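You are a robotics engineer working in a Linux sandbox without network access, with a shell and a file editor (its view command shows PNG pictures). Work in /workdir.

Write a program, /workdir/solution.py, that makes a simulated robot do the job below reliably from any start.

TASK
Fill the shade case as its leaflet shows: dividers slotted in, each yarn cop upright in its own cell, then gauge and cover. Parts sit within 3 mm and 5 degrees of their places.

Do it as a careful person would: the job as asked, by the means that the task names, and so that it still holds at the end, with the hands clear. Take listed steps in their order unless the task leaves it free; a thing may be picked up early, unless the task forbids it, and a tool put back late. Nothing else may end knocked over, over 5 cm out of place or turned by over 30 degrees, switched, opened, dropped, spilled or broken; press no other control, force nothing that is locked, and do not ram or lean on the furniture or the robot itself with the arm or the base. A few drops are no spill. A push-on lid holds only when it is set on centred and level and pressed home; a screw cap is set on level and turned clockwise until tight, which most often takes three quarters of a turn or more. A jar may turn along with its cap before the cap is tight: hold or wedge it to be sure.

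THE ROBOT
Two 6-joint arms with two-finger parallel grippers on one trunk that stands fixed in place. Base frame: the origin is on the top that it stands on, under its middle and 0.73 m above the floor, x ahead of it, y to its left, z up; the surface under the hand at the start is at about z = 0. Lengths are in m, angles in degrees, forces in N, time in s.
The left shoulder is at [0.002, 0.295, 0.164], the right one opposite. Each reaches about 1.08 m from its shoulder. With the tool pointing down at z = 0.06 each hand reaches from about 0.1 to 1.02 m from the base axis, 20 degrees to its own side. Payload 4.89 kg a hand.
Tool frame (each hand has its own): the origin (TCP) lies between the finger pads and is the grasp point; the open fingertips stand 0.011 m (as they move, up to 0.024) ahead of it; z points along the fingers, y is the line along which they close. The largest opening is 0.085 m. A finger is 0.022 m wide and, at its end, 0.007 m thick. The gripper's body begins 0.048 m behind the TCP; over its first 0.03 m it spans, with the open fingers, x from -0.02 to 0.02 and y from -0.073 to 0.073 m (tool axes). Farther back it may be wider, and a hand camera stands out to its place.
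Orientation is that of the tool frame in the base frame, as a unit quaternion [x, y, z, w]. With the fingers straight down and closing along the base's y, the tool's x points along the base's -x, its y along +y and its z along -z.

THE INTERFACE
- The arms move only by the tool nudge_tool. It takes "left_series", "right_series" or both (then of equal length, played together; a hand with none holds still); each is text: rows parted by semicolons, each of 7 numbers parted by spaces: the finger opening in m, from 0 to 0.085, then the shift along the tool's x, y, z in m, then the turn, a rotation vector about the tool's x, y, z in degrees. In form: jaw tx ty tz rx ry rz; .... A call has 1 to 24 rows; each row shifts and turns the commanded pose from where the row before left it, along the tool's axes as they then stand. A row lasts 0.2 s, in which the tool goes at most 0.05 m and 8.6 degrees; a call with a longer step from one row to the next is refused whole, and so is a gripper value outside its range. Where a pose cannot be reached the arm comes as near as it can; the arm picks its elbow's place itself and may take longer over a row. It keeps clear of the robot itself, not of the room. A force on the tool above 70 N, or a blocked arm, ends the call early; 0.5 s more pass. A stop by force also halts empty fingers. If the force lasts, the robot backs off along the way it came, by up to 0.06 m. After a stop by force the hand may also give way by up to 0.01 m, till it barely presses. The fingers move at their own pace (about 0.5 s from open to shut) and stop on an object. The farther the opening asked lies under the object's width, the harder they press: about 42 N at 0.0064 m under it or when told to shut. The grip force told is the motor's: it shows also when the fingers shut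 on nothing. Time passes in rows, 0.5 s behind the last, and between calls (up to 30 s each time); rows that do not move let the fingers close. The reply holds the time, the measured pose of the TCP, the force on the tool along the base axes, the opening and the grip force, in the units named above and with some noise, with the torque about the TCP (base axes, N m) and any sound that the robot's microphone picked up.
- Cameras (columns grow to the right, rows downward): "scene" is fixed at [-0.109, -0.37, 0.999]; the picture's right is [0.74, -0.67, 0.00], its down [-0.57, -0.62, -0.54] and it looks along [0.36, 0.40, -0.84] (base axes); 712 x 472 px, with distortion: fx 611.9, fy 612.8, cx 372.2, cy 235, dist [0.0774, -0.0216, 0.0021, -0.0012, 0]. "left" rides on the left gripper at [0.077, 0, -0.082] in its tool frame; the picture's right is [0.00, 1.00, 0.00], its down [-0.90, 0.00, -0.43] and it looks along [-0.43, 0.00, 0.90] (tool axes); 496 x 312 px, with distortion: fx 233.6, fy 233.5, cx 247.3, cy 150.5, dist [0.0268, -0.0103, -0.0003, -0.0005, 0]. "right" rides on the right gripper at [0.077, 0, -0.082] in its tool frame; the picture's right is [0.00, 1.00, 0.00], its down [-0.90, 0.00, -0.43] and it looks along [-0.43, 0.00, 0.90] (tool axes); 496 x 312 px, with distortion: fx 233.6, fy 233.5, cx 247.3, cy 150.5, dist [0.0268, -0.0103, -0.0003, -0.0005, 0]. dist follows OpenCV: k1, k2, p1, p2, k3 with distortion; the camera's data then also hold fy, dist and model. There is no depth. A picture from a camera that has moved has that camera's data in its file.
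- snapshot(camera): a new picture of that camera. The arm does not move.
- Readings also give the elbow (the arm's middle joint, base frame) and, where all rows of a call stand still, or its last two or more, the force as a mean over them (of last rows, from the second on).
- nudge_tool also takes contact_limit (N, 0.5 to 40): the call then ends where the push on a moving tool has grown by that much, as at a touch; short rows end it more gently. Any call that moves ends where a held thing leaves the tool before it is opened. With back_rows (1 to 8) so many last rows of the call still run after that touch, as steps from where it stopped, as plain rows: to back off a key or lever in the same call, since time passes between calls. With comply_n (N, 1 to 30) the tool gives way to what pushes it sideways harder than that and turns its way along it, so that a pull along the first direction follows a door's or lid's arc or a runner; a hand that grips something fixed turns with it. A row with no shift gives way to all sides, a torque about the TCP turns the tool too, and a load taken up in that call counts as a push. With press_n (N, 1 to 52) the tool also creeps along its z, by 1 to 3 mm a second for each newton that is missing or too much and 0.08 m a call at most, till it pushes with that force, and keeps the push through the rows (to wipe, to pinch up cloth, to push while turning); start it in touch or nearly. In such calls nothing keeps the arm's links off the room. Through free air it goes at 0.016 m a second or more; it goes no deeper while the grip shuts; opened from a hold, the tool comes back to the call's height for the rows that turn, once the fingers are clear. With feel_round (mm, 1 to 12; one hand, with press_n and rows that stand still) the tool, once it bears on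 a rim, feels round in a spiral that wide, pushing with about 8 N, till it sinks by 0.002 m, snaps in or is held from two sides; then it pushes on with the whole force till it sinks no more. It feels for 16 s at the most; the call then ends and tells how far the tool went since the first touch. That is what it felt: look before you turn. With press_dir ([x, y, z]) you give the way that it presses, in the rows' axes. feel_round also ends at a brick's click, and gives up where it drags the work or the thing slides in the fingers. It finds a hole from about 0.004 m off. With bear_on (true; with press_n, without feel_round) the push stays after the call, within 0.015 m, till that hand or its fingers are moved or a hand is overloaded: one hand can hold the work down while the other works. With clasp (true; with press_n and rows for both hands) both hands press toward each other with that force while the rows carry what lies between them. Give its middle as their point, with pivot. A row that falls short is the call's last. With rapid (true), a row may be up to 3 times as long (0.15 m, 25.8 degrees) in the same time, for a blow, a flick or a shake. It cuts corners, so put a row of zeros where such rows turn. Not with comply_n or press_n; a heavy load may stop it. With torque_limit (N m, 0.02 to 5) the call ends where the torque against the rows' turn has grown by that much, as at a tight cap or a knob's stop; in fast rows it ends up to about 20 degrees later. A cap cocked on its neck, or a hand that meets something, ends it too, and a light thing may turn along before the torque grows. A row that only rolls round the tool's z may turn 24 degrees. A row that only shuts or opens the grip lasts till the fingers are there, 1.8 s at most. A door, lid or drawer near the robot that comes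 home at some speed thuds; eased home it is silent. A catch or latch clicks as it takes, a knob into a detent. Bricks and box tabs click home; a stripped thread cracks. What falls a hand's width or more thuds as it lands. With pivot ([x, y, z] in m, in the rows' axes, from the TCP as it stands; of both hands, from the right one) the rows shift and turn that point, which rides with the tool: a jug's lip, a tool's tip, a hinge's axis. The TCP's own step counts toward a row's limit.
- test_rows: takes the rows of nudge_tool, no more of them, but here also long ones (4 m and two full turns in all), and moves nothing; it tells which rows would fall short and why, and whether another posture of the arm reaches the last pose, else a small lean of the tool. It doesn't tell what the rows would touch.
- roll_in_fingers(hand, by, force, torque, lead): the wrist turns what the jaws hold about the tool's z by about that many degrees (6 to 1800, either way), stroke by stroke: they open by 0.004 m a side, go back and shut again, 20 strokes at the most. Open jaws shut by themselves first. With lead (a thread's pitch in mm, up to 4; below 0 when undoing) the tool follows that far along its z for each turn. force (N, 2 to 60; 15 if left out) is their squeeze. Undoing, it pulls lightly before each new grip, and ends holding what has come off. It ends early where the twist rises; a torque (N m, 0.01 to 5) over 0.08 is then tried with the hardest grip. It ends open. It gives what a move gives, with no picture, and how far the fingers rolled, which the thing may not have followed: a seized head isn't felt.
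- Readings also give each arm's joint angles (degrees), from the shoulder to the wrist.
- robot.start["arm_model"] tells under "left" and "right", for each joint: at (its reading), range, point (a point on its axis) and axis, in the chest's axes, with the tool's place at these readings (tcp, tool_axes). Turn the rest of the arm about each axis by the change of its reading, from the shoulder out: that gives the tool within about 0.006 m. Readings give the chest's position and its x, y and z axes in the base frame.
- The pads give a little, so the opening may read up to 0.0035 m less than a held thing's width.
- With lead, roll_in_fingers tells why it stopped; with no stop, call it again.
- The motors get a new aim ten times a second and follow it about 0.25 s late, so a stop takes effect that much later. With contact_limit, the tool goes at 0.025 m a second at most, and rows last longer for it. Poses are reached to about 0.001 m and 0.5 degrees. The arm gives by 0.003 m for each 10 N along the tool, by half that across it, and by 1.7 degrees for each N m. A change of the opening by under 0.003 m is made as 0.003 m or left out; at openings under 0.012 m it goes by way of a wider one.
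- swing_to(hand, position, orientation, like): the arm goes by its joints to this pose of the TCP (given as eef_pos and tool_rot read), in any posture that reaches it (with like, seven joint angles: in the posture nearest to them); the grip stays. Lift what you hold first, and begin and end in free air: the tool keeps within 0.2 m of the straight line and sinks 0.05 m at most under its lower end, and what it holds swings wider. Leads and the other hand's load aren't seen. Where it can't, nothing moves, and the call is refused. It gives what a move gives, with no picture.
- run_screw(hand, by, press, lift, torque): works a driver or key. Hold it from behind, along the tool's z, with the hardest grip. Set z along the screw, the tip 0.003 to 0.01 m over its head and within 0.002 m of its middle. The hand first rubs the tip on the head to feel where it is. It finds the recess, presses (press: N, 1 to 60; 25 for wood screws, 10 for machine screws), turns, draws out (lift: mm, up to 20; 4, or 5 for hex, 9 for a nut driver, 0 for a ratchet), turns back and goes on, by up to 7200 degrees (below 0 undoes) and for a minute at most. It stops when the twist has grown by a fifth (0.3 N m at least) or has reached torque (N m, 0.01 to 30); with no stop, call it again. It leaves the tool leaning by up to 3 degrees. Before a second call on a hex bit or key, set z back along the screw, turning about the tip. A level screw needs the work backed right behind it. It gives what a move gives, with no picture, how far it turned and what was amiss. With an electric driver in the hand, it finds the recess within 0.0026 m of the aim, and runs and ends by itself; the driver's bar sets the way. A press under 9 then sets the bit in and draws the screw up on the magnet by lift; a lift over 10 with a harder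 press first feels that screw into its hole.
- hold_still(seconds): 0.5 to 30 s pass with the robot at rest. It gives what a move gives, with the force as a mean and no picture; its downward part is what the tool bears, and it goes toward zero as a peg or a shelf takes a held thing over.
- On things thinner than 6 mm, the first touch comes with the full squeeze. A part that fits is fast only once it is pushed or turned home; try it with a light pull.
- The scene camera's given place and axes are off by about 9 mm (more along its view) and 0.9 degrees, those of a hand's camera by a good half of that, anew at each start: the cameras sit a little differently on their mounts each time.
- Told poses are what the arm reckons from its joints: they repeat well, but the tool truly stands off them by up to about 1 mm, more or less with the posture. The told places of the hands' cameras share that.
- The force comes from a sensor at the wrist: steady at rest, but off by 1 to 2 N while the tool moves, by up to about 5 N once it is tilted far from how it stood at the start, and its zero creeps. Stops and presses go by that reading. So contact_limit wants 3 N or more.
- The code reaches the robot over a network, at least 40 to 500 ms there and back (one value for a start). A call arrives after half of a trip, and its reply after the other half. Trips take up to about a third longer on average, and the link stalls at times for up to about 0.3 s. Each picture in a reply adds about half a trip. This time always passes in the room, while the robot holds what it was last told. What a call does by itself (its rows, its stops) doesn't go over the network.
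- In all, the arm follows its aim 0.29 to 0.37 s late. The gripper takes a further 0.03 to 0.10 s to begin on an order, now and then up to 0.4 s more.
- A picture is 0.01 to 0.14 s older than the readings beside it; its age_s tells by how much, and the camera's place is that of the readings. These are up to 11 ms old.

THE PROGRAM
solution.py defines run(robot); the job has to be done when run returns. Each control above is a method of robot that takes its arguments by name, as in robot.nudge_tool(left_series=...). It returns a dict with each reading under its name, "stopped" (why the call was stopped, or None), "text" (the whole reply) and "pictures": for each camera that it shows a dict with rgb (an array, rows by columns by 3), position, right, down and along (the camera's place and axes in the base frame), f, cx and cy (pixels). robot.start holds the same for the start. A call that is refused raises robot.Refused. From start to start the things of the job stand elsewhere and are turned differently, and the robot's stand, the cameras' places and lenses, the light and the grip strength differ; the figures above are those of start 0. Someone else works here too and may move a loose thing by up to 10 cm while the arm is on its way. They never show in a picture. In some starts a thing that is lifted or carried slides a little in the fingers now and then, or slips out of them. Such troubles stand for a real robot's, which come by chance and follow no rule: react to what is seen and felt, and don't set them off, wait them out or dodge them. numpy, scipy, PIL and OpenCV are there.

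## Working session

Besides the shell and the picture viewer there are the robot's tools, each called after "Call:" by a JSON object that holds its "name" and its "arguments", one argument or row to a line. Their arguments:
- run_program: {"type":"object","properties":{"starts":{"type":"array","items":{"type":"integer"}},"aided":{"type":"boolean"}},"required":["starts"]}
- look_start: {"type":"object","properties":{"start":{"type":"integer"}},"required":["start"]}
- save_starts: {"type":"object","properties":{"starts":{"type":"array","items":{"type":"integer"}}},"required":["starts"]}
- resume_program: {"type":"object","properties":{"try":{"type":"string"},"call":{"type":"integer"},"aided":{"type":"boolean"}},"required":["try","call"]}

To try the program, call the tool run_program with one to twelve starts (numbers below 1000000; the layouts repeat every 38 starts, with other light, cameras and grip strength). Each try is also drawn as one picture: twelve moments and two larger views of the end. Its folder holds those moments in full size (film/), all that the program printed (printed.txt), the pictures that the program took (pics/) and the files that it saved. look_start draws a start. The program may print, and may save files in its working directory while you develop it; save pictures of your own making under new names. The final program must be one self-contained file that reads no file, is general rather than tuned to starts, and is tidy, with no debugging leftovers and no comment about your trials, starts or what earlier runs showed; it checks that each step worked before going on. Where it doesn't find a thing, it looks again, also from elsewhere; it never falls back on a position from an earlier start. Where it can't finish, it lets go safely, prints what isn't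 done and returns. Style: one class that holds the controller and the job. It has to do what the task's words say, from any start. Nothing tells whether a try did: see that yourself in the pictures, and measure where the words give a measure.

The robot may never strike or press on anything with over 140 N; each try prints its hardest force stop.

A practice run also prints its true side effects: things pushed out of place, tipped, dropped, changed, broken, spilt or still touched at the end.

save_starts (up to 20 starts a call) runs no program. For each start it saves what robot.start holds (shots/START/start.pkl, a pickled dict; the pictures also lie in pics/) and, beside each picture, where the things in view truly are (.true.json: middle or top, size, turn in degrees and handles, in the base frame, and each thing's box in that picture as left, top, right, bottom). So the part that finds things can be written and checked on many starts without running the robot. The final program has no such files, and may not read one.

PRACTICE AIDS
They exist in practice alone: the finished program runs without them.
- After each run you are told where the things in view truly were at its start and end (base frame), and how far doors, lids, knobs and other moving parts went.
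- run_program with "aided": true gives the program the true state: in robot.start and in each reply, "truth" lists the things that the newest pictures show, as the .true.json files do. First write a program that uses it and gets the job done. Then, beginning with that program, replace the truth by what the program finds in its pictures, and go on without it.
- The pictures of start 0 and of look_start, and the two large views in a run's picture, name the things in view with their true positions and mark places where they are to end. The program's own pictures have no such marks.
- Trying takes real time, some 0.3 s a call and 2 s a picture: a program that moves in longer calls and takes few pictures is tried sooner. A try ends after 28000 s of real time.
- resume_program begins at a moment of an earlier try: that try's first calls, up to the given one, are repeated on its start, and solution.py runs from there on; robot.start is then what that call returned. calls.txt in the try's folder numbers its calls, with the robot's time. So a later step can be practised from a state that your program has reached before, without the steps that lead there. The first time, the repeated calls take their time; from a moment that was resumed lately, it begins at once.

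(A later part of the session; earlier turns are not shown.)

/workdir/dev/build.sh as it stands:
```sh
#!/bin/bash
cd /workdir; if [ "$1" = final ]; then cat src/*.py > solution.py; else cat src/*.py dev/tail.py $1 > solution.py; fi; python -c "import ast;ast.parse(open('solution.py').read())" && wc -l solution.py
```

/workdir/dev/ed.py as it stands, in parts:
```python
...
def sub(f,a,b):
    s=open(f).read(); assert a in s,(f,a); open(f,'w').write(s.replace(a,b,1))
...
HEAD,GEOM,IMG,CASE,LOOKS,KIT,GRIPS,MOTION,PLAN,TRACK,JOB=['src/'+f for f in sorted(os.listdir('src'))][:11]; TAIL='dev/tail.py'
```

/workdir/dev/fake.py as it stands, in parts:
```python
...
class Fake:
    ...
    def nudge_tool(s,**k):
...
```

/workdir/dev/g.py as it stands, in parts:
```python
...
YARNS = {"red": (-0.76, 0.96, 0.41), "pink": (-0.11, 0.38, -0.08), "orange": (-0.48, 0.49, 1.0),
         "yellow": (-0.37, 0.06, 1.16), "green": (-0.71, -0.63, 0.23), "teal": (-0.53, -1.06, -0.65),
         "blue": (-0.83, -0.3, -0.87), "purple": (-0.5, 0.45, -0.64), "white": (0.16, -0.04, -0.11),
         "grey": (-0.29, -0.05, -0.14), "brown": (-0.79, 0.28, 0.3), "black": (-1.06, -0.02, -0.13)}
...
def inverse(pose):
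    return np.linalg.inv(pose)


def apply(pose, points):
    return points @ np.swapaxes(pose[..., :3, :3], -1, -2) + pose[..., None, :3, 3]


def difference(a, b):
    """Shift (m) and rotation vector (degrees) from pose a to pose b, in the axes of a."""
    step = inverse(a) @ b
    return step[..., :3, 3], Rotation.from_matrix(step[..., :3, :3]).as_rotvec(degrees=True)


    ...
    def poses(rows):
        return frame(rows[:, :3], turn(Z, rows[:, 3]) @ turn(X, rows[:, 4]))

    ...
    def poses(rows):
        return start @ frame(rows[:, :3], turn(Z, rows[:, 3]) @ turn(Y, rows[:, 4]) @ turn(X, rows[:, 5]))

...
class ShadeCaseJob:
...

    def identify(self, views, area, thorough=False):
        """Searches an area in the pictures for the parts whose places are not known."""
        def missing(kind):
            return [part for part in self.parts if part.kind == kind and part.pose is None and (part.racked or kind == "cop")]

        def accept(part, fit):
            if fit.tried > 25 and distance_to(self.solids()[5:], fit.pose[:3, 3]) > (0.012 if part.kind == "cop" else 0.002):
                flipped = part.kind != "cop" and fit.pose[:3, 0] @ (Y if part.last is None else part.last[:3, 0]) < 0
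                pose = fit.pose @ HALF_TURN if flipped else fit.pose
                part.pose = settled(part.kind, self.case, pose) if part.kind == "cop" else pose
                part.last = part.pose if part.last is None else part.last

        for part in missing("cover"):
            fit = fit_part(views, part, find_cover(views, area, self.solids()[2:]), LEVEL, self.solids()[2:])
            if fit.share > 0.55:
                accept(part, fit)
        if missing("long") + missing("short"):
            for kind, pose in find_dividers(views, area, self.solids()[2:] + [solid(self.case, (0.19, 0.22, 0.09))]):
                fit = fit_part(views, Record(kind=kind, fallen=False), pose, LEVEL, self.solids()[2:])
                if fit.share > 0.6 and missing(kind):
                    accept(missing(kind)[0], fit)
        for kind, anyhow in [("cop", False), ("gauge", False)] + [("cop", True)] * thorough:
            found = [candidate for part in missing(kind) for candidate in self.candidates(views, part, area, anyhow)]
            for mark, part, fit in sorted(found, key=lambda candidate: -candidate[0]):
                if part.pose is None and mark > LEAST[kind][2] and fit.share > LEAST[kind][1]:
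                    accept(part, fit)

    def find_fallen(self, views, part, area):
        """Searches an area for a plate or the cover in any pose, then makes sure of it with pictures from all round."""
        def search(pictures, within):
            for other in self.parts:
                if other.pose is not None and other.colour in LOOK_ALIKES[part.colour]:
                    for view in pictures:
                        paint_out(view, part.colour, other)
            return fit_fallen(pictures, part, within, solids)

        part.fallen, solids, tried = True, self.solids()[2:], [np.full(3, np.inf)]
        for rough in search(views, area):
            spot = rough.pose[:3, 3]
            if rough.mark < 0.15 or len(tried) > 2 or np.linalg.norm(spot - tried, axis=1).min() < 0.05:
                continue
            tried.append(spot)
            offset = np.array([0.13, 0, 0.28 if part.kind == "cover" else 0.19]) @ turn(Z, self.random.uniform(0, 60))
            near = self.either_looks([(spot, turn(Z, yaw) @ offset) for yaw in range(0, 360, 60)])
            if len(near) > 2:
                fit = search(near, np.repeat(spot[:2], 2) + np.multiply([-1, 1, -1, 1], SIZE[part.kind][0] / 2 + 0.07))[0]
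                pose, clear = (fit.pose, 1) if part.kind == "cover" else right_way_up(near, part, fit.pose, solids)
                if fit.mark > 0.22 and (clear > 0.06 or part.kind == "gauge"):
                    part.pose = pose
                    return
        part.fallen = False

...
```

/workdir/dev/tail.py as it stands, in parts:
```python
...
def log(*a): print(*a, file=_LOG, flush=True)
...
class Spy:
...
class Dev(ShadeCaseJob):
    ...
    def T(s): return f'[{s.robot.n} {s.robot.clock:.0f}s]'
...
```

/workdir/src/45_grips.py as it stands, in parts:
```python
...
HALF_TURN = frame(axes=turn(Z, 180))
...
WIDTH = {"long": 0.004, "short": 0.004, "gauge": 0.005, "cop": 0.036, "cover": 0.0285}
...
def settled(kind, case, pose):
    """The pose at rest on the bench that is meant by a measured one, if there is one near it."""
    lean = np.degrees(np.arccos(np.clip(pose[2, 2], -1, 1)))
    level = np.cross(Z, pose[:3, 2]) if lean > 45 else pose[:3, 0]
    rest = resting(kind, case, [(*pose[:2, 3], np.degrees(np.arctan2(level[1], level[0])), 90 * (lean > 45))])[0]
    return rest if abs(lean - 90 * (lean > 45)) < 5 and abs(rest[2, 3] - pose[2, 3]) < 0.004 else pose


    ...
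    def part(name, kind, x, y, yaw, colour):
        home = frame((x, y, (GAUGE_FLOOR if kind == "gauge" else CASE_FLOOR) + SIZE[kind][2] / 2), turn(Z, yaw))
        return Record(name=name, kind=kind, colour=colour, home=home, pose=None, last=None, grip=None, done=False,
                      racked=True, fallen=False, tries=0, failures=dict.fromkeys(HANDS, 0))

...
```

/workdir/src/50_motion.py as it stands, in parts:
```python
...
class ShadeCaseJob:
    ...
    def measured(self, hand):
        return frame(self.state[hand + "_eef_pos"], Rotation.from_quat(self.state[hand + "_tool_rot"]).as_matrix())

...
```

```bash
cd /workdir; cat > /tmp/e.py <<'EOF'
from ed import *
sub(TRACK, '''                flipped = part.kind != "cop" and fit.pose[:3, 0] @ (Y if part.last is None else part.last[:3, 0]) < 0
                pose = fit.pose @ HALF_TURN if flipped else fit.pose
                part.pose = settled(part.kind, self.case, pose) if part.kind == "cop" else pose
                part.last = part.pose if part.last is None else part.last
''', '''                self.found_at(part, fit.pose)
''')
sub(TRACK, '''                    part.pose = pose
                    return
''', '''                    self.found_at(part, pose)
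                    return
''')
sub(TRACK, '''    def identify(self''', '''    def found_at(self, part, pose):
        """Notes where a part is. Of two poses that look alike, it takes the one that points the way the part last did."""
        if part.kind == "cop":
            pose = settled("cop", self.case, pose)
        elif pose[:3, 0] @ (Y if part.last is None else part.last[:3, 0]) < 0:
            pose = pose @ HALF_TURN
        part.pose, part.last = pose, pose if part.last is None else part.last

    def identify(self''')
EOF
dev/pd /tmp/e.py; dev/build.sh; cat src/20_image.py src/30_case.py
```

```text
2191 solution.py


# ---------------------------------------------------------------- pictures

def project(view, points, pose=None):
    """The pixels at which points appear; far outside the picture for points behind the camera."""
    pose = view.pose if pose is None else pose
    local = (points - pose[:3, 3]) @ pose[:3, :3]
    depth = np.maximum(local[..., 2], 1e-4)
    x, y = local[..., 0] / depth, local[..., 1] / depth
    k1, k2, p1, p2 = view.dist[:4]
    r2 = np.minimum(x * x + y * y, 3.0)
    radial = 1 + k1 * r2 + k2 * r2 * r2
    bent = np.stack([x * radial + 2 * p1 * x * y + p2 * (r2 + 2 * np.minimum(x * x, 3)),
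                     y * radial + 2 * p2 * x * y + p1 * (r2 + 2 * np.minimum(y * y, 3))], -1)
    return np.clip(view.centre + view.focal * bent, -2000, 2000)


def sight_lines(view, pixels):
    matrix = np.array([[view.focal[0], 0, view.centre[0]], [0, view.focal[1], view.centre[1]], [0, 0, 1]])
    flat = cv2.undistortPoints(np.asarray(pixels, float).reshape(-1, 1, 2), matrix, view.dist)[:, 0]
    return unit(np.c_[flat, np.ones(len(flat))]) @ view.pose[:3, :3].T


def sample(image, pixels, mode=cv2.INTER_LINEAR):
    flat = pixels.reshape(-1, 2).astype(np.float32)
    padded = np.concatenate([flat, np.zeros((-len(flat) % 256 + 256, 2), np.float32)]).reshape(-1, 256, 2)
    values = cv2.remap(image, padded, None, mode, borderMode=cv2.BORDER_REPLICATE)
    return values.reshape((-1,) + image.shape[2:])[:len(flat)].reshape(pixels.shape[:-1] + image.shape[2:])


def free_sight(view, case):
    """For each pixel, how far the camera sees before the robot is in the way; toward walls and leaflet, just past the fingers."""
    height, width = view.rgb.shape[:2]
    lines = sight_lines(view, grid(np.arange(1.5, height, 4), np.arange(1.5, width, 4))[:, ::-1])
    centres, radii = view.robot[:, :3] - view.pose[:3, 3], view.robot[:, 3] + 0.001
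    apart = np.linalg.norm(centres, axis=1) > radii + 0.012
    along = lines @ centres[apart].T
    inside = radii[apart] ** 2 - dot(centres, centres)[apart] + along ** 2
    depth = np.where((inside > 0) & (along > 0), along - 0.7 * np.sqrt(np.abs(inside)), 9.0).min(1)
    if case is not None:
        bench = fixtures(case)
        backdrop = [solid(shape.pose, 2 * shape.half + 0.012) for shape in bench[2:5]]
        backed = first_hit(backdrop, view.pose[:3, 3], lines) < first_hit(bench[:1], view.pose[:3, 3], lines)
        depth[backed] = np.minimum(depth[backed], 0.17)
    return cv2.resize(depth.reshape(-1, len(range(1, width, 4))).astype(np.float32), (width, height),
                      interpolation=cv2.INTER_NEAREST)


def in_sight(view, points, solids=()):
    """Which points the picture shows, with neither the robot nor one of the solids before them."""
    pixels = project(view, points)
    back = view.pose[:3, 3] - points
    seen = ((pixels > 2) & (pixels < np.array(view.rgb.shape[1::-1]) - 3)).all(-1)
    seen &= sample(view.depth, pixels, cv2.INTER_NEAREST) > np.linalg.norm(back, axis=-1)
    if solids:
        lines = unit(back[seen])
        seen[seen] = first_hit(solids, points[seen] + 0.006 * lines, lines) > np.linalg.norm(back[seen], axis=-1)
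    return seen


def tones(view, reference):
    """Lightness, red-green and yellow-blue of each pixel against a reference colour, as logarithms."""
    red, green, blue = np.moveaxis(np.log(view.rgb / np.float32(reference) + np.float32(0.08)), -1, 0)
    return np.dstack([(red + green + blue) / 3 - 0.077, red - green, (red + green) / 2 - blue]).astype(np.float32)


def narrow(image, width):
    """By how much what is less than so many pixels wide stands out in an image."""
    return cv2.morphologyEx(image, cv2.MORPH_TOPHAT, np.ones((width, width)))


def from_above(views, feature, height, area, cell, solids=(), least=1):
    """The mean of a feature over the views, as a map of a level plane; it fades where fewer than least of them see it."""
    xs, ys = np.arange(area[0], area[1], cell), np.arange(area[2], area[3], cell)
    points = grid(xs, ys, [height]).reshape(len(xs), len(ys), 3)
    total, count = 0.0, 0.0
    for view in views:
        seen = in_sight(view, points, solids)
        total, count = total + seen * sample(feature(view), project(view, points)), count + seen
    return Record(values=(total / np.maximum(count, least)).astype(np.float32), points=points, cell=cell)


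def best_matches(plan, pattern, radius, yaws, count=1, apart=0.0):
    """The best places, as (score, pose), for a pattern of weights that is given as a function of its own x and y."""
    steps = np.arange(-int(radius / plan.cell), int(radius / plan.cell) + 1) * plan.cell
    spots = grid(steps, steps, [0.0])
    best, best_yaw = np.full(plan.values.shape, -np.inf), np.zeros(plan.values.shape)
    for yaw in yaws:
        weights = pattern(*np.abs(spots @ turn(Z, yaw)).T[:2]).reshape(len(steps), -1)
        weights = np.where(weights > 0, weights / weights[weights > 0].sum(), weights / max(-weights[weights < 0].sum(), 1))
        score = cv2.filter2D(plan.values, -1, weights.astype(np.float32), borderType=cv2.BORDER_CONSTANT)
        best_yaw, best = np.where(score > best, yaw, best_yaw), np.maximum(score, best)
    matches = []
    for _ in range(count):
        index = np.unravel_index(best.argmax(), best.shape)
        matches.append((best[index], frame(plan.points[index], turn(Z, best_yaw[index]))))
        along, across = np.moveaxis(np.abs(apply(inverse(matches[-1][1]), plan.points)), -1, 0)[:2]
        best[(along < apart) & (across < 0.015)] = -np.inf
    return matches


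def find_steps(image, pixels, normals, reach):
    """Where the image falls most steeply along each normal: the offset in pixels, and by how much."""
    offsets = np.arange(-reach - 1.5, reach + 1.6, 0.5)
    spots = pixels[:, None] + offsets[:, None] * normals[:, None]
    along = (normals[:, ::-1] * [1, -1])[:, None]
    profile = sum(sample(image, spots + k * along, cv2.INTER_CUBIC) for k in (-1, 0, 1)) / 3
    fall, offsets = profile[:, :-2] - profile[:, 2:], offsets[1:-1]
    peak = (fall[:, 1:-1] >= fall[:, :-2]) & (fall[:, 1:-1] >= fall[:, 2:])
    best = np.argmax(peak * fall[:, 1:-1] * np.exp(-0.5 * (offsets[1:-1] / reach) ** 2), 1)
    rows = np.arange(len(fall))
    before, top, after = fall[rows, best], fall[rows, best + 1], fall[rows, best + 2]
    shift = 0.25 * (before - after) / np.minimum(before - 2 * top + after, -1e-9)
    return offsets[best + 1] + np.clip(shift, -0.5, 0.5), top * peak[rows, best]


def best_shift(edges, slack):
    """The shift in the picture, up to slack pixels, that puts the most edge points on an edge."""
    steps = np.arange(-slack, slack + 0.1, 1.0 if slack < 9 else 2.0)
    shifts = grid(steps, steps)
    score = -0.05 * dot(shifts, shifts) / max(slack, 1) ** 2 * sum(len(edge[2]) for edge in edges)
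    for image, least, pixels, normals in edges:
        fall = sample(image, pixels + shifts[:, None] - 1.5 * normals) - sample(image, pixels + shifts[:, None] + 1.5 * normals)
        score = score + np.tanh(fall / (4 * least)).sum(1)
    return shifts[score.argmax()]


def fit_edges(views, edges, place, spread, rounds):
    """Moves a model until its edges lie on those in the pictures.

    place(values, view) gives the poses of the model and of the camera; edges(view, pose) gives, for each kind of
    edge, an image that falls across it, the least fall that counts, its points on the model and their normals in
    the picture. spread tells how far each value is expected from zero. Each round gives how many pixels the model
    as a whole, and then each point, may be off. Returns the values, and how many edge points were met of how many.
    """
    values = np.zeros(len(spread) + 1)
    spread = np.r_[spread, 0.5]
    for slack, reach in rounds:
        found, tried = [], 0
        for view in views:
            pose, camera = place(values, view)
            moved = Record(**{**vars(view), "pose": camera})
            kinds = [(image, least, project(moved, apply(pose, points)), normals, points)
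                     for image, least, points, normals in edges(moved, pose) if len(points)]
            shift = best_shift([kind[:4] for kind in kinds], slack) if slack and kinds else 0.0
            for image, least, pixels, normals, points in kinds:
                pixels = pixels + shift
                offsets, falls = find_steps(image, pixels, normals, reach)
                good = falls > least
                found.append((view, points[good], (pixels + offsets[:, None] * normals)[good], normals[good]))
                tried += len(points)
        if sum(len(points) for _, points, _, _ in found) < 8:
            return values[:-1], 0, tried

        def misses(trial):
            poses = {id(view): place(trial, view) for view in views}
            return np.concatenate([dot(pixels - project(view, apply(poses[id(view)][0], points), poses[id(view)][1]), normals)
                                   - trial[-1] for view, points, pixels, normals in found])

        for scale in max(0.35, reach / 5) + np.array([slack / 2, slack / 6, 0, 0]):
            miss = misses(values)
            slopes = np.stack([(misses(values + step) - miss) / 0.01 for step in np.diag(0.01 * spread)], 1)
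            weights = 1 / (scale ** 2 + miss ** 2) / 4
            values = values - spread * np.linalg.solve(slopes.T * weights @ slopes + np.eye(len(values)),
                                                       slopes.T @ (weights * miss) + values / spread)
    return values[:-1], (np.abs(misses(values)) < 1.0).sum(), tried


def seen_edges(view, pose, points, tangents, outward, solids):
    """Those of a model's edge points that are in sight, and their normals in the picture, to the side of outward."""
    pixels, ahead, aside = (project(view, apply(pose, points + 1e-4 * step)) for step in (0, tangents, outward))
    normals = unit((ahead - pixels)[:, ::-1] * [1, -1])
    seen = in_sight(view, apply(pose, points), solids)
    return points[seen], (normals * np.sign(dot(aside - pixels, normals))[:, None])[seen]


def outline(view, pose, corners, solids, count=56):
    """Points round the outline of a convex model, as far as in sight, and their outward normals in the picture."""
    pixels = project(view, apply(pose, corners))
    loop = cv2.convexHull(pixels.astype(np.float32), returnPoints=False)[:, 0]
    loop = np.r_[loop, loop[0]]
    runs = np.diff(pixels[loop], axis=0)
    lengths = np.r_[0, np.cumsum(np.linalg.norm(runs, axis=1))]
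    marks = (np.arange(count) + 0.5) / count * lengths[-1]
    points = np.stack([np.interp(marks, lengths, column) for column in corners[loop].T], 1)
    seen = in_sight(view, apply(pose, points), solids)
    return points[seen], unit(runs[np.searchsorted(lengths, marks) - 1][:, ::-1] * [1, -1])[seen]


def inside(view, pose, corners, points):
    """How many pixels inside the outline of a convex model its points appear."""
    loop = cv2.convexHull(project(view, apply(pose, corners)).astype(np.float32))
    return np.array([cv2.pointPolygonTest(loop, tuple(pixel), True) for pixel in project(view, apply(pose, points))])


def along_lines(lines):
    """Points, tangents and one more direction for lines given as (from, to, count, direction)."""
    rows = [(np.add(a, share * np.subtract(b, a)), unit(np.subtract(b, a)), direction)
            for a, b, count, direction in lines for share in (np.arange(count) + 0.5) / count]
    return [np.array(column, float) for column in zip(*rows)]


# ---------------------------------------------------------------- the case

def case_model():
    """Edges of the empty case with the way to their darker side: its outline, its inner rim, its grooves and slot."""
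    back, front, side, inner_x, inner_y, groove = 0.0815, -0.0976, 0.1066, 0.073, 0.098, 0.0023
    high, low = RIM - 0.0013, RIM - 0.026
    outer = [((back, -0.1, high), (back, 0.1, high), 30, -X), ((front, -0.1, high), (front, 0.1, high), 30, X)]
    inner, upright, slot = [], [], []
    for s in (1, -1):
        outer.append(((-0.09, s * side, high), (0.075, s * side, high), 25, -s * Y))
        inner += [((s * inner_x, c - 0.019, RIM), (s * inner_x, c + 0.019, RIM), 6, -s * X) for c in COLUMNS]
        inner += [((c - 0.019, s * inner_y, RIM), (c + 0.019, s * inner_y, RIM), 6, -s * Y) for c in ROWS]
        for t in (1, -1):
            upright += [((s * inner_x, c + t * groove, RIM - 0.003), (s * inner_x, c + t * groove, low), 4, -t * Y)
                        for c in (-0.05, 0, 0.05)]
            upright += [((c + t * groove, s * inner_y, RIM - 0.003), (c + t * groove, s * inner_y, low), 4, -t * X)
                        for c in (-0.025, 0.025)]
        slot += [((GAUGE_SLOT + s * 0.003, -0.032, RIM), (GAUGE_SLOT + s * 0.003, 0.032, RIM), 12, -s * X),
                 ((GAUGE_SLOT - 0.001, s * 0.0357, RIM), (GAUGE_SLOT + 0.001, s * 0.0357, RIM), 2, -s * Y)]
    return [along_lines(lines) for lines in (outer, inner, upright, slot)]


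CASE_EDGES = case_model()


def case_edges(view, pose, solids=(), groups=(0, 1, 2, 3)):
    """The edges of the case that stand out in this view."""
    found = []
    for group in groups:
        points, tangents, dark = CASE_EDGES[group]
        back = apply(inverse(pose), view.pose[None, :3, 3]) - points
        facing = -np.sign(points) * (1 - np.abs(dark)) * [1, 1, 0] if group == 2 else dark
        shown = dot(back, facing) > (0.4, 0.1, 0.3, -9)[group] * back[:, 2]
        found.append(seen_edges(view, pose, points[shown], tangents[shown], dark[shown], solids))
    return [(view.light, 0.008, *map(np.concatenate, zip(*found)))]


def find_case(view):
    """The rough pose of the case, as the darkest and reddest rectangle of its size, or None."""
    def pattern(x, y):
        beyond = np.maximum(x - 0.089, y - 0.106)
        return 1.0 * ((beyond < 0) & (beyond > -0.025)) - 1.0 * ((beyond > 0) & (beyond < 0.025))

    plan = from_above([view], lambda v: np.clip(2 * v.tones[..., 1] - v.tones[..., 0], 0, 0.8),
                      RIM, (0.05, 0.7, -0.4, 0.45), 0.003)
    score, pose = best_matches(plan, pattern, 0.18, np.arange(-15, 16, 2.5))[0]
    if score < 0.3:
        return None
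    rough = pose @ frame((0.008, 0, -RIM))
    values, met, tried = fit_edges([view], case_edges, lambda v, _: (rough @ level_shift(v), view.pose),
                                   [0.01, 0.01, 0.005, 0.05], ((8, 3), (3, 2), (0, 2)))
    return rough @ level_shift(values * [1, 1, 0, 1]) if met > 0.4 * tried else None


def level_shift(values):
    """The pose made of a shift (m) and a turn about z (rad)."""
    return frame(values[:3], turn(Z, np.degrees(values[3])))


def fit_case_and_mount(views, case, mount):
    """The share of edges met, the case's pose and the camera's true place on its hand, from several views of one camera."""
    def place(values, view):
        return case @ level_shift(values), view.told @ mount @ nudged(values[4:10])

    spread = [0.01, 0.01, 0.001, 0.02] + [0.005] * 3 + [0.01] * 3
    values, met, tried = fit_edges(views, case_edges, place, spread, ((22, 5), (10, 4), (4, 3), (0, 2), (0, 2), (0, 1.5)))
    return met / max(tried, 1), case @ level_shift(values), mount @ nudged(values[4:])


def prepare(view, case, solids=()):
    """Adds what the finders work on: the robot's own outline, and colours measured against the mat's."""
    view.depth = free_sight(view, case)
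    colours = view.rgb[view.depth > 1][::7]
    if case is not None:
        mat = apply(case, grid(np.arange(-0.16, 0.39, 0.01), np.arange(-0.42, 0.43, 0.01), [MAT + 0.002]))
        mat = mat[in_sight(view, mat, solids)]
        colours = sample(view.rgb, project(view, mat)) if len(mat) > 40 else colours
    brighter = colours[colours.sum(1) >= np.percentile(colours.sum(1), 30)]
    view.reference = np.maximum(np.median(brighter, 0), 20)
    view.tones = tones(view, view.reference)
    view.light = np.float32(0.4 * (view.rgb @ [0.3, 0.59, 0.11] / view.reference.mean()) ** 2.2)
```

```bash
cd /workdir; cat src/35_cops.py; cat dev/x_drop.py
```

```text
# ---------------------------------------------------------------- the parts, as they look

def rings(profile, count):
    """Points and normals on a cop, for rings given as (radius, height over its foot, the normal's lean)."""
    spins = turn(Z, np.arange(count) * 360 / count)
    return (np.concatenate([spins @ (radius * X + (height - 0.0345) * Z) for radius, height, _ in profile]),
            np.concatenate([spins @ turn(Y, -lean) @ X for _, _, lean in profile]))


def box_skin(kind, offset):
    """Points and normals on a part's faces or, with an offset, that far out all round it."""
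    points, normals = [], []
    for way in grid(*[[-1, 0, 1]] * 3):
        if np.abs(way).sum() == 1 or (offset and way.any()):
            spots = grid(*[[side * size / 2] if side else np.linspace(-size / 2, size / 2, int(size / 0.014) + 3)[1:-1]
                           for side, size in zip(way, SIZE[kind])])
            points, normals = points + list(spots + offset * unit(way)), normals + [unit(way)] * len(spots)
    return np.array(points), np.array(normals)


def rectangle(half_x, half_y, height, count, sign=1):
    """The lines round a level rectangle, each with the way out of it (or into it)."""
    across = max(4, int(count * half_y / half_x))
    return [line for s in (1, -1) for line in (
        ((0.003 - half_x, s * half_y, height), (half_x - 0.003, s * half_y, height), count, sign * s * Y),
        ((s * half_x, -0.7 * half_y, height), (s * half_x, 0.7 * half_y, height), across, sign * s * X))]


# For each kind: where its colour shows (weight 1) and where it does not.
SKINS = {kind: [(1, *box_skin(kind, 0)), (-1, *box_skin(kind, 0.004))] for kind in ("long", "short", "gauge")}
SKINS["cop"] = [(1, *rings([(0.0175, height, 0) for height in (0.009, 0.022, 0.036, 0.05)] + [(0.012, 0.059, 45)], 10)),
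                (-0.15, *rings([(0.012, 0, -90), (0.003, 0.069, 90)], 4)),
                (-1, *rings([(0.022, height, 0) for height in (0.01, 0.03, 0.05)]
                            + [(0.017, 0.064, 45), (0.014, 0.067, 70), (0.018, -0.002, -45), (0.012, -0.002, -85)], 12))]
YARN = rings([(0.0172, 0.005, 0), (0.0177, 0.008, 0), (0.0176, 0.0536, 0), (0.006, 0.0638, 0)], 36)[0]
FOOT = rings([(0.0172, 0.005, 0)], 30)
TIP = rings([(0.0062, 0.0642, 0), (0.0062, 0.0675, 0), (0.0042, 0.069, 0)], 24)[0]
KNOB = rings([(0.0125, 0.0715, 0), (0.0125, 0.0835, 0), (0.0105, 0.0875, 0)], 24)[0]
SLOTS = [((c + s * 0.0023, -0.001, 0.015), (c + s * 0.0023, 0.001, 0.015), 2, -s * X) for c in (-0.05, 0, 0.05) for s in (1, -1)]
TOP_EDGES = {"long": along_lines(rectangle(0.1005, 0.002, 0.015, 24) + SLOTS),
             "short": along_lines(rectangle(0.0755, 0.002, 0.015, 24)),
             "cover": along_lines(rectangle(0.111, 0.094, 0.0245, 20) + rectangle(0.108, 0.091, 0.0245, 20, -1))}
SKINS["cover"] = [(1, *along_lines([(a, b, count, Z) for a, b, count, _ in rectangle(0.1095, 0.0925, 0.0245, 16)])[::2])]

# Where a plate shows dark marks that tell its top from its bottom: the slots, and the gauge's print.
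MARKS = {"long": grid([-0.05, 0, 0.05], [0.002], [0.006, 0.01, 0.0145]),
         "short": grid([-0.025, 0.025], [0.002], [-0.006, -0.01, -0.0145]),
         "gauge": grid(np.arange(-0.015, 0.016, 0.003), [0.0025], [0.0045, 0.014, 0.017])}

WIDE_SEARCH = ((8, 4), (0, 3), (0, 2))


def woodiness(view):
    """An image in which the dividers' wood stands over the mat, the case and the table."""
    light, red, yellow = np.moveaxis(cv2.GaussianBlur(view.tones, (0, 0), 0.7), -1, 0)
    return yellow - 1.35 * red + 0.25 * np.maximum(light - 0.05, 0) + 0.1 * np.minimum(light + 0.7, 0)


def likeness(view, colour):
    """For each pixel, how likely it shows yarn of that colour, a divider's wood, brass, or the cover's frame."""
    if not hasattr(view, "likeness"):
        smooth, chances = cv2.GaussianBlur(view.tones, (0, 0), 0.7), {}
        for name, tone in {**YARNS, **BACKGROUNDS}.items():
            light, red, yellow = np.moveaxis(smooth - np.float32(tone), -1, 0)
            width = float(0.04 + 0.2 * np.hypot(tone[1], tone[2]))
            misfit = np.maximum(light / 0.25, -light / 0.45) ** 2 + (red ** 2 + yellow ** 2) / width ** 2
            chances[name] = (1 + misfit / 8) ** -5 / width
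        total = sum(chances.values()) + 0.01
        pale = (chances["white"] + chances["grey"]) * np.where(view.rgb[..., 0] > 250, np.float32(0.4), np.float32(1))
        view.likeness = {name: chance / total for name, chance in {**chances, "white": pale, "grey": pale}.items()}
        light, red, yellow = np.moveaxis(smooth, -1, 0)
        brass = np.clip(5 * (yellow - red + 0.3 * np.maximum(light, 0)) - 1, 0, 1) * (red > -0.3)
        bright = np.maximum(brass, np.float32(0.6) * (view.rgb[..., :2].min(-1) > 251))
        view.likeness.update(wood=np.clip(20 * narrow(np.maximum(woodiness(view), 0), 49) - 0.6, 0, 1) * (1 - brass),
                             brass=bright - narrow(cv2.morphologyEx(bright, cv2.MORPH_CLOSE, np.ones((3, 3))), 7),
                             frame=np.minimum(3 * cv2.GaussianBlur(narrow(brass, 11), (0, 0), 3), 1))
    return view.likeness[colour]


def paint_out(view, colour, part):
    """Takes a part whose place is known out of the likeness of a colour."""
    pixels = project(view, apply(part.pose, corners_of(np.add(SIZE[part.kind], 0.004))))
    cv2.fillConvexPoly(likeness(view, colour), cv2.convexHull(pixels.astype(np.int32)), 0)


def lightness(views, pose):
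    """How light a cop's yarn is against the bench round it."""
    levels, (_, points, normals) = [], SKINS["cop"][0]
    for view in views:
        skin = apply(pose, points)
        skin = skin[(dot(normals @ pose[:3, :3].T, unit(view.pose[:3, 3] - skin)) > 0.3) & in_sight(view, skin)]
        bench = pose[:3, 3] * [1, 1, 0] + turn(Z, np.arange(0, 360, 15)) @ (0.04 * X) + MAT * Z
        bench = bench[in_sight(view, bench)]
        if len(skin) > 8 and len(bench) > 8:
            levels.append(np.percentile(sample(view.tones, project(view, skin))[:, 0], 80)
                          - np.percentile(sample(view.tones, project(view, bench))[:, 0], 70))
    return np.median(levels) if levels else np.nan


def scores(views, part, poses, solids=()):
    """How well the colours bear out a part at each pose (0 to 1), and how many pictures' worth of it is in sight."""
    total = worth = np.zeros(len(poses))
    for view in views:
        if not in_sight(view, poses[:, :3, 3]).any():
            continue
        eye, score = unit(apply(inverse(poses), view.pose[None, :3, 3])[:, 0]), 0.0
        for sign, points, normals in SKINS[part.kind][::-1]:
            facing = eye @ normals.T
            weights = np.maximum(0.35 - np.abs(facing) if sign == -1 else facing - 0.1, 0)
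            spots = apply(poses, points)[weights > 0]
            values, seen = np.zeros(weights.shape), weights.copy()
            values[weights > 0] = sample(likeness(view, part.colour), project(view, spots))
            seen[weights > 0] *= in_sight(view, spots, solids)
            score = score + sign * dot(values, seen) / (seen.sum(1) + 1e-9)
        share = seen.sum(1) / (weights.sum(1) + 1e-9)
        total, worth = total + share * score, worth + share
    return total / (worth + 0.3), worth


def contrast(view, first, second):
    """An image that falls by 1 from where the picture has the first tones to where it has the second."""
    change = np.subtract(first, second)
    direction = change * (0.25, 1, 1)
    return view.tones @ np.float32(direction / (direction @ change))


def part_edges(view, pose, part, solids):
    """The edges of a part that stand out in this view; of a cop among the others in the case, only its tip does."""
    if part.kind == "cop":
        (yarn, round_yarn), (tip, round_tip) = outline(view, pose, YARN, solids), outline(view, pose, TIP, solids, 16)
        bare = (inside(view, pose, TIP, yarn) < -1.5) & (yarn[:, 2] > -0.027)
        eye = apply(inverse(pose), view.pose[None, :3, 3])
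        backed = (inside(view, pose, YARN, tip) > 1.5) & (eye[0, 2] > 0.035)
        foot, out = (values[dot(FOOT[1], unit(eye - FOOT[0])) > 0.15] for values in FOOT)
        into_wood = contrast(view, YARNS[part.colour], TIP_TONES)
        edges = [(-into_wood, 0.06, tip[backed], round_tip[backed]),
                 (contrast(view, YARNS[part.colour], 0), 0.06, yarn[bare], round_yarn[bare]),
                 (into_wood, 0.06, *seen_edges(view, pose, foot, np.cross(Z, out), -Z, solids))]
        return edges[:1] if part.done else edges
    if part.kind == "gauge":
        points, normals = outline(view, pose, corners_of(SIZE["gauge"]), solids, 80)
        bare = (points[:, 2] > -0.008) | part.fallen
        return [(view.tones @ np.float32([0.4, -1, 1]), 0.03, points[bare], normals[bare])]
    if part.fallen and part.kind != "cover":
        axes = max(turn(X, np.arange(0, 360, 90)), key=lambda axes: (pose[:3, :3] @ axes)[2, 2])
        upper_face = [values @ axes.T for values in along_lines(rectangle(*np.abs(SIZE[part.kind] @ axes) / 2, 24))]
        return [(view.light, 0.02, *seen_edges(view, pose, *upper_face, solids)),
                (woodiness(view), 0.02, *outline(view, pose, corners_of(SIZE[part.kind]), solids, 40))]
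    edges = seen_edges(view, pose, *TOP_EDGES[part.kind], solids)
    if part.kind == "cover":
        return [(view.tones[..., 2], 0.03, *edges), (view.tones[..., 1], 0.02, *outline(view, pose, KNOB, solids))]
    return [(view.light, 0.02, *edges)]


def fit_part(views, part, pose, spread, solids=(), axes=np.eye(3), rounds=((4, 4), (0, 3), (0, 2))):
    """Refines a part's pose on its edges. spread is for a shift along and a turn about the given axes."""
    middle = frame(pose[:3, 3], axes)

    def place(values, view):
        return middle @ nudged(values[:6]) @ inverse(middle) @ pose, view.pose

    values, met, tried = fit_edges(views, lambda view, at: part_edges(view, at, part, solids), place, spread, rounds)
    return Record(pose=place(values, views[0])[0], share=met / max(tried, 1), tried=tried)


class Drop(Dev):
    armed = ()
    def send(s, hand, poses, still=0, **o):
        import sys
        p = s.held[hand]
        if p and p.name in s.armed and sys._getframe(1).f_code.co_name == 'travel' and len(poses) > 3:
            s.armed = [n for n in s.armed if n != p.name]
            k = min(s.luck.integers(1, len(poses)), 21); rows = poses[:k + 3]
            steps = np.hstack(difference(np.concatenate([s.aim[hand][None], rows[:-1]]), rows))
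            text = "; ".join(" ".join(f"{v:.6f}" for v in (s.jaw[hand] if i < k else WIDTH[p.kind] + 0.012, *step)) for i, step in enumerate(steps))
            s.state = s.robot.nudge_tool(**{hand + "_series": text}); s.aim[hand] = s.measured(hand); s.rest[hand] = None
            super().send(hand, s.aim[hand][None], 2)
            log(s.T(), 'DROPPED', p.name, k, len(poses)); return False
        return super().send(hand, poses, still, **o)
def dropper(robot):
    j = Drop(Spy(robot)); j.luck = np.random.default_rng(int(robot.start['pictures']['scene']['rgb'].sum()) if 'scene' in robot.start['pictures'] else 1); return j
```

```bash
cd /workdir/runs; grep -h 'LOST' 03[3-8]_*/log.txt | sed 's/^\[[0-9 s]*\] //' | sort | cut -c1-90; cat ../dev/x_div.py; ls ../dev/x_*
```

```text
LOST back long divider w0.0 at [275.3 319.8 120.5]
LOST back long divider w0.0 at [275.9 369.3  84.3]
LOST back long divider w0.0 at [366.6  38.9 131.5]
LOST back long divider w0.0 at [380.1  52.6 122. ]
LOST black cop w28.4 at [ 278.6 -263.5  474.5]
LOST blue cop w28.7 at [ 314.2 -221.   120.3]
LOST brown cop w28.2 at [ 301.5 -447.1  108. ]
LOST cover w20.8 at [456.6 350.6 146.8]
LOST cover w21.1 at [488.6 398.7 132.2]
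LOST front long divider w0.0 at [224.4 319.  120.3]
LOST gauge w0.0 at [330.3 340.4 127.5]
LOST gauge w0.0 at [330.6 338.5 127.5]
LOST green cop w28.7 at [ 456.  -400.3   97.5]
LOST left short divider w0.0 at [ 418.9 -171.   120. ]
LOST left short divider w0.0 at [ 419.  -149.7   99.2]
LOST left short divider w0.0 at [ 419.  -199.6  120.6]
LOST left short divider w0.0 at [ 419.2 -120.6   98.9]
LOST middle short divider w0.0 at [ 419.4 -119.6  109.2]
LOST middle short divider w0.0 at [ 419.5 -200.1   86.2]
LOST pink cop w28.4 at [ 121.9 -184.2   17.9]
LOST purple cop w28.8 at [ 391.5 -452.9   98.8]
LOST red cop w27.9 at [  75.  -177.8   18. ]
LOST red cop w28.8 at [ 421.9 -494.3   92.5]
LOST right short divider w0.0 at [ 420.  -111.1   89.1]
LOST right short divider w0.0 at [389.3 -59.1 133.8]
LOST right short divider w4.1 at [ 417.5 -135.6   16.7]
LOST teal cop w28.9 at [ 415.  -301.2  116. ]
LOST white cop w28.5 at [ 434.  -339.4   43.5]
LOST yellow cop w28.1 at [ 298.  -302.8  140.7]
LOST yellow cop w28.8 at [ 415.  -270.4   50.9]
LOST yellow cop w28.8 at [514.8  -0.8 123.4]

def MAKE(robot):
    j = dropper(robot)
    j.armed = [j.luck.choice(['back long divider', 'front long divider']), j.luck.choice(['left short divider', 'middle short divider', 'right short divider'])]
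    adv = j.advance
    def advance(part):
        if part.kind == 'cop': raise Unfinished('test over')
        adv(part)
    j.advance = advance
    return j
../dev/x_div.py
../dev/x_drop.py
```

```bash
cd /workdir; cat > dev/x_cop.py <<'EOF'


class Drop(Dev):
    armed = ()
    def send(s, hand, poses, still=0, **o):
        import sys
        p = s.held[hand]
        if p and p.name in s.armed and sys._getframe(1).f_code.co_name == 'travel' and len(poses) > 3:
            over = np.flatnonzero((np.abs(apply(inverse(s.case), (poses @ p.grip)[:, :3, 3])[:, :2]) < (0.1, 0.125)).all(1))
            if len(over):
                s.armed = [n for n in s.armed if n != p.name]
                k = max(s.luck.choice(over) - 1, 1)
                if k > 18:
                    super().send(hand, poses[:k - 4]); poses = poses[k - 4:]; k = 4
                rows = np.concatenate([poses, poses[-1:], poses[-1:], poses[-1:]])[:k + 3]
                steps = np.hstack(difference(np.concatenate([s.aim[hand][None], rows[:-1]]), rows))
                text = "; ".join(" ".join(f"{v:.6f}" for v in (s.jaw[hand] if i < k else WIDTH[p.kind] + 0.012, *step)) for i, step in enumerate(steps))
                s.state = s.robot.nudge_tool(**{hand + "_series": text}); s.aim[hand] = s.measured(hand); s.rest[hand] = None
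                super().send(hand, s.aim[hand][None], 2)
                log(s.T(), 'DROPPED', p.name, k, len(poses)); return False
        return super().send(hand, poses, still, **o)
def MAKE(robot):
    j = Drop(Spy(robot)); j.luck = np.random.default_rng(int(robot.start['pictures']['scene']['rgb'].sum()))
    names = [c + ' cop' for c in YARNS]
    j.armed = [j.luck.choice(names[:4]), j.luck.choice(names[4:8]), j.luck.choice(names[8:])]
    return j
EOF
dev/build.sh dev/x_cop.py
```

```text
2217 solution.py
```

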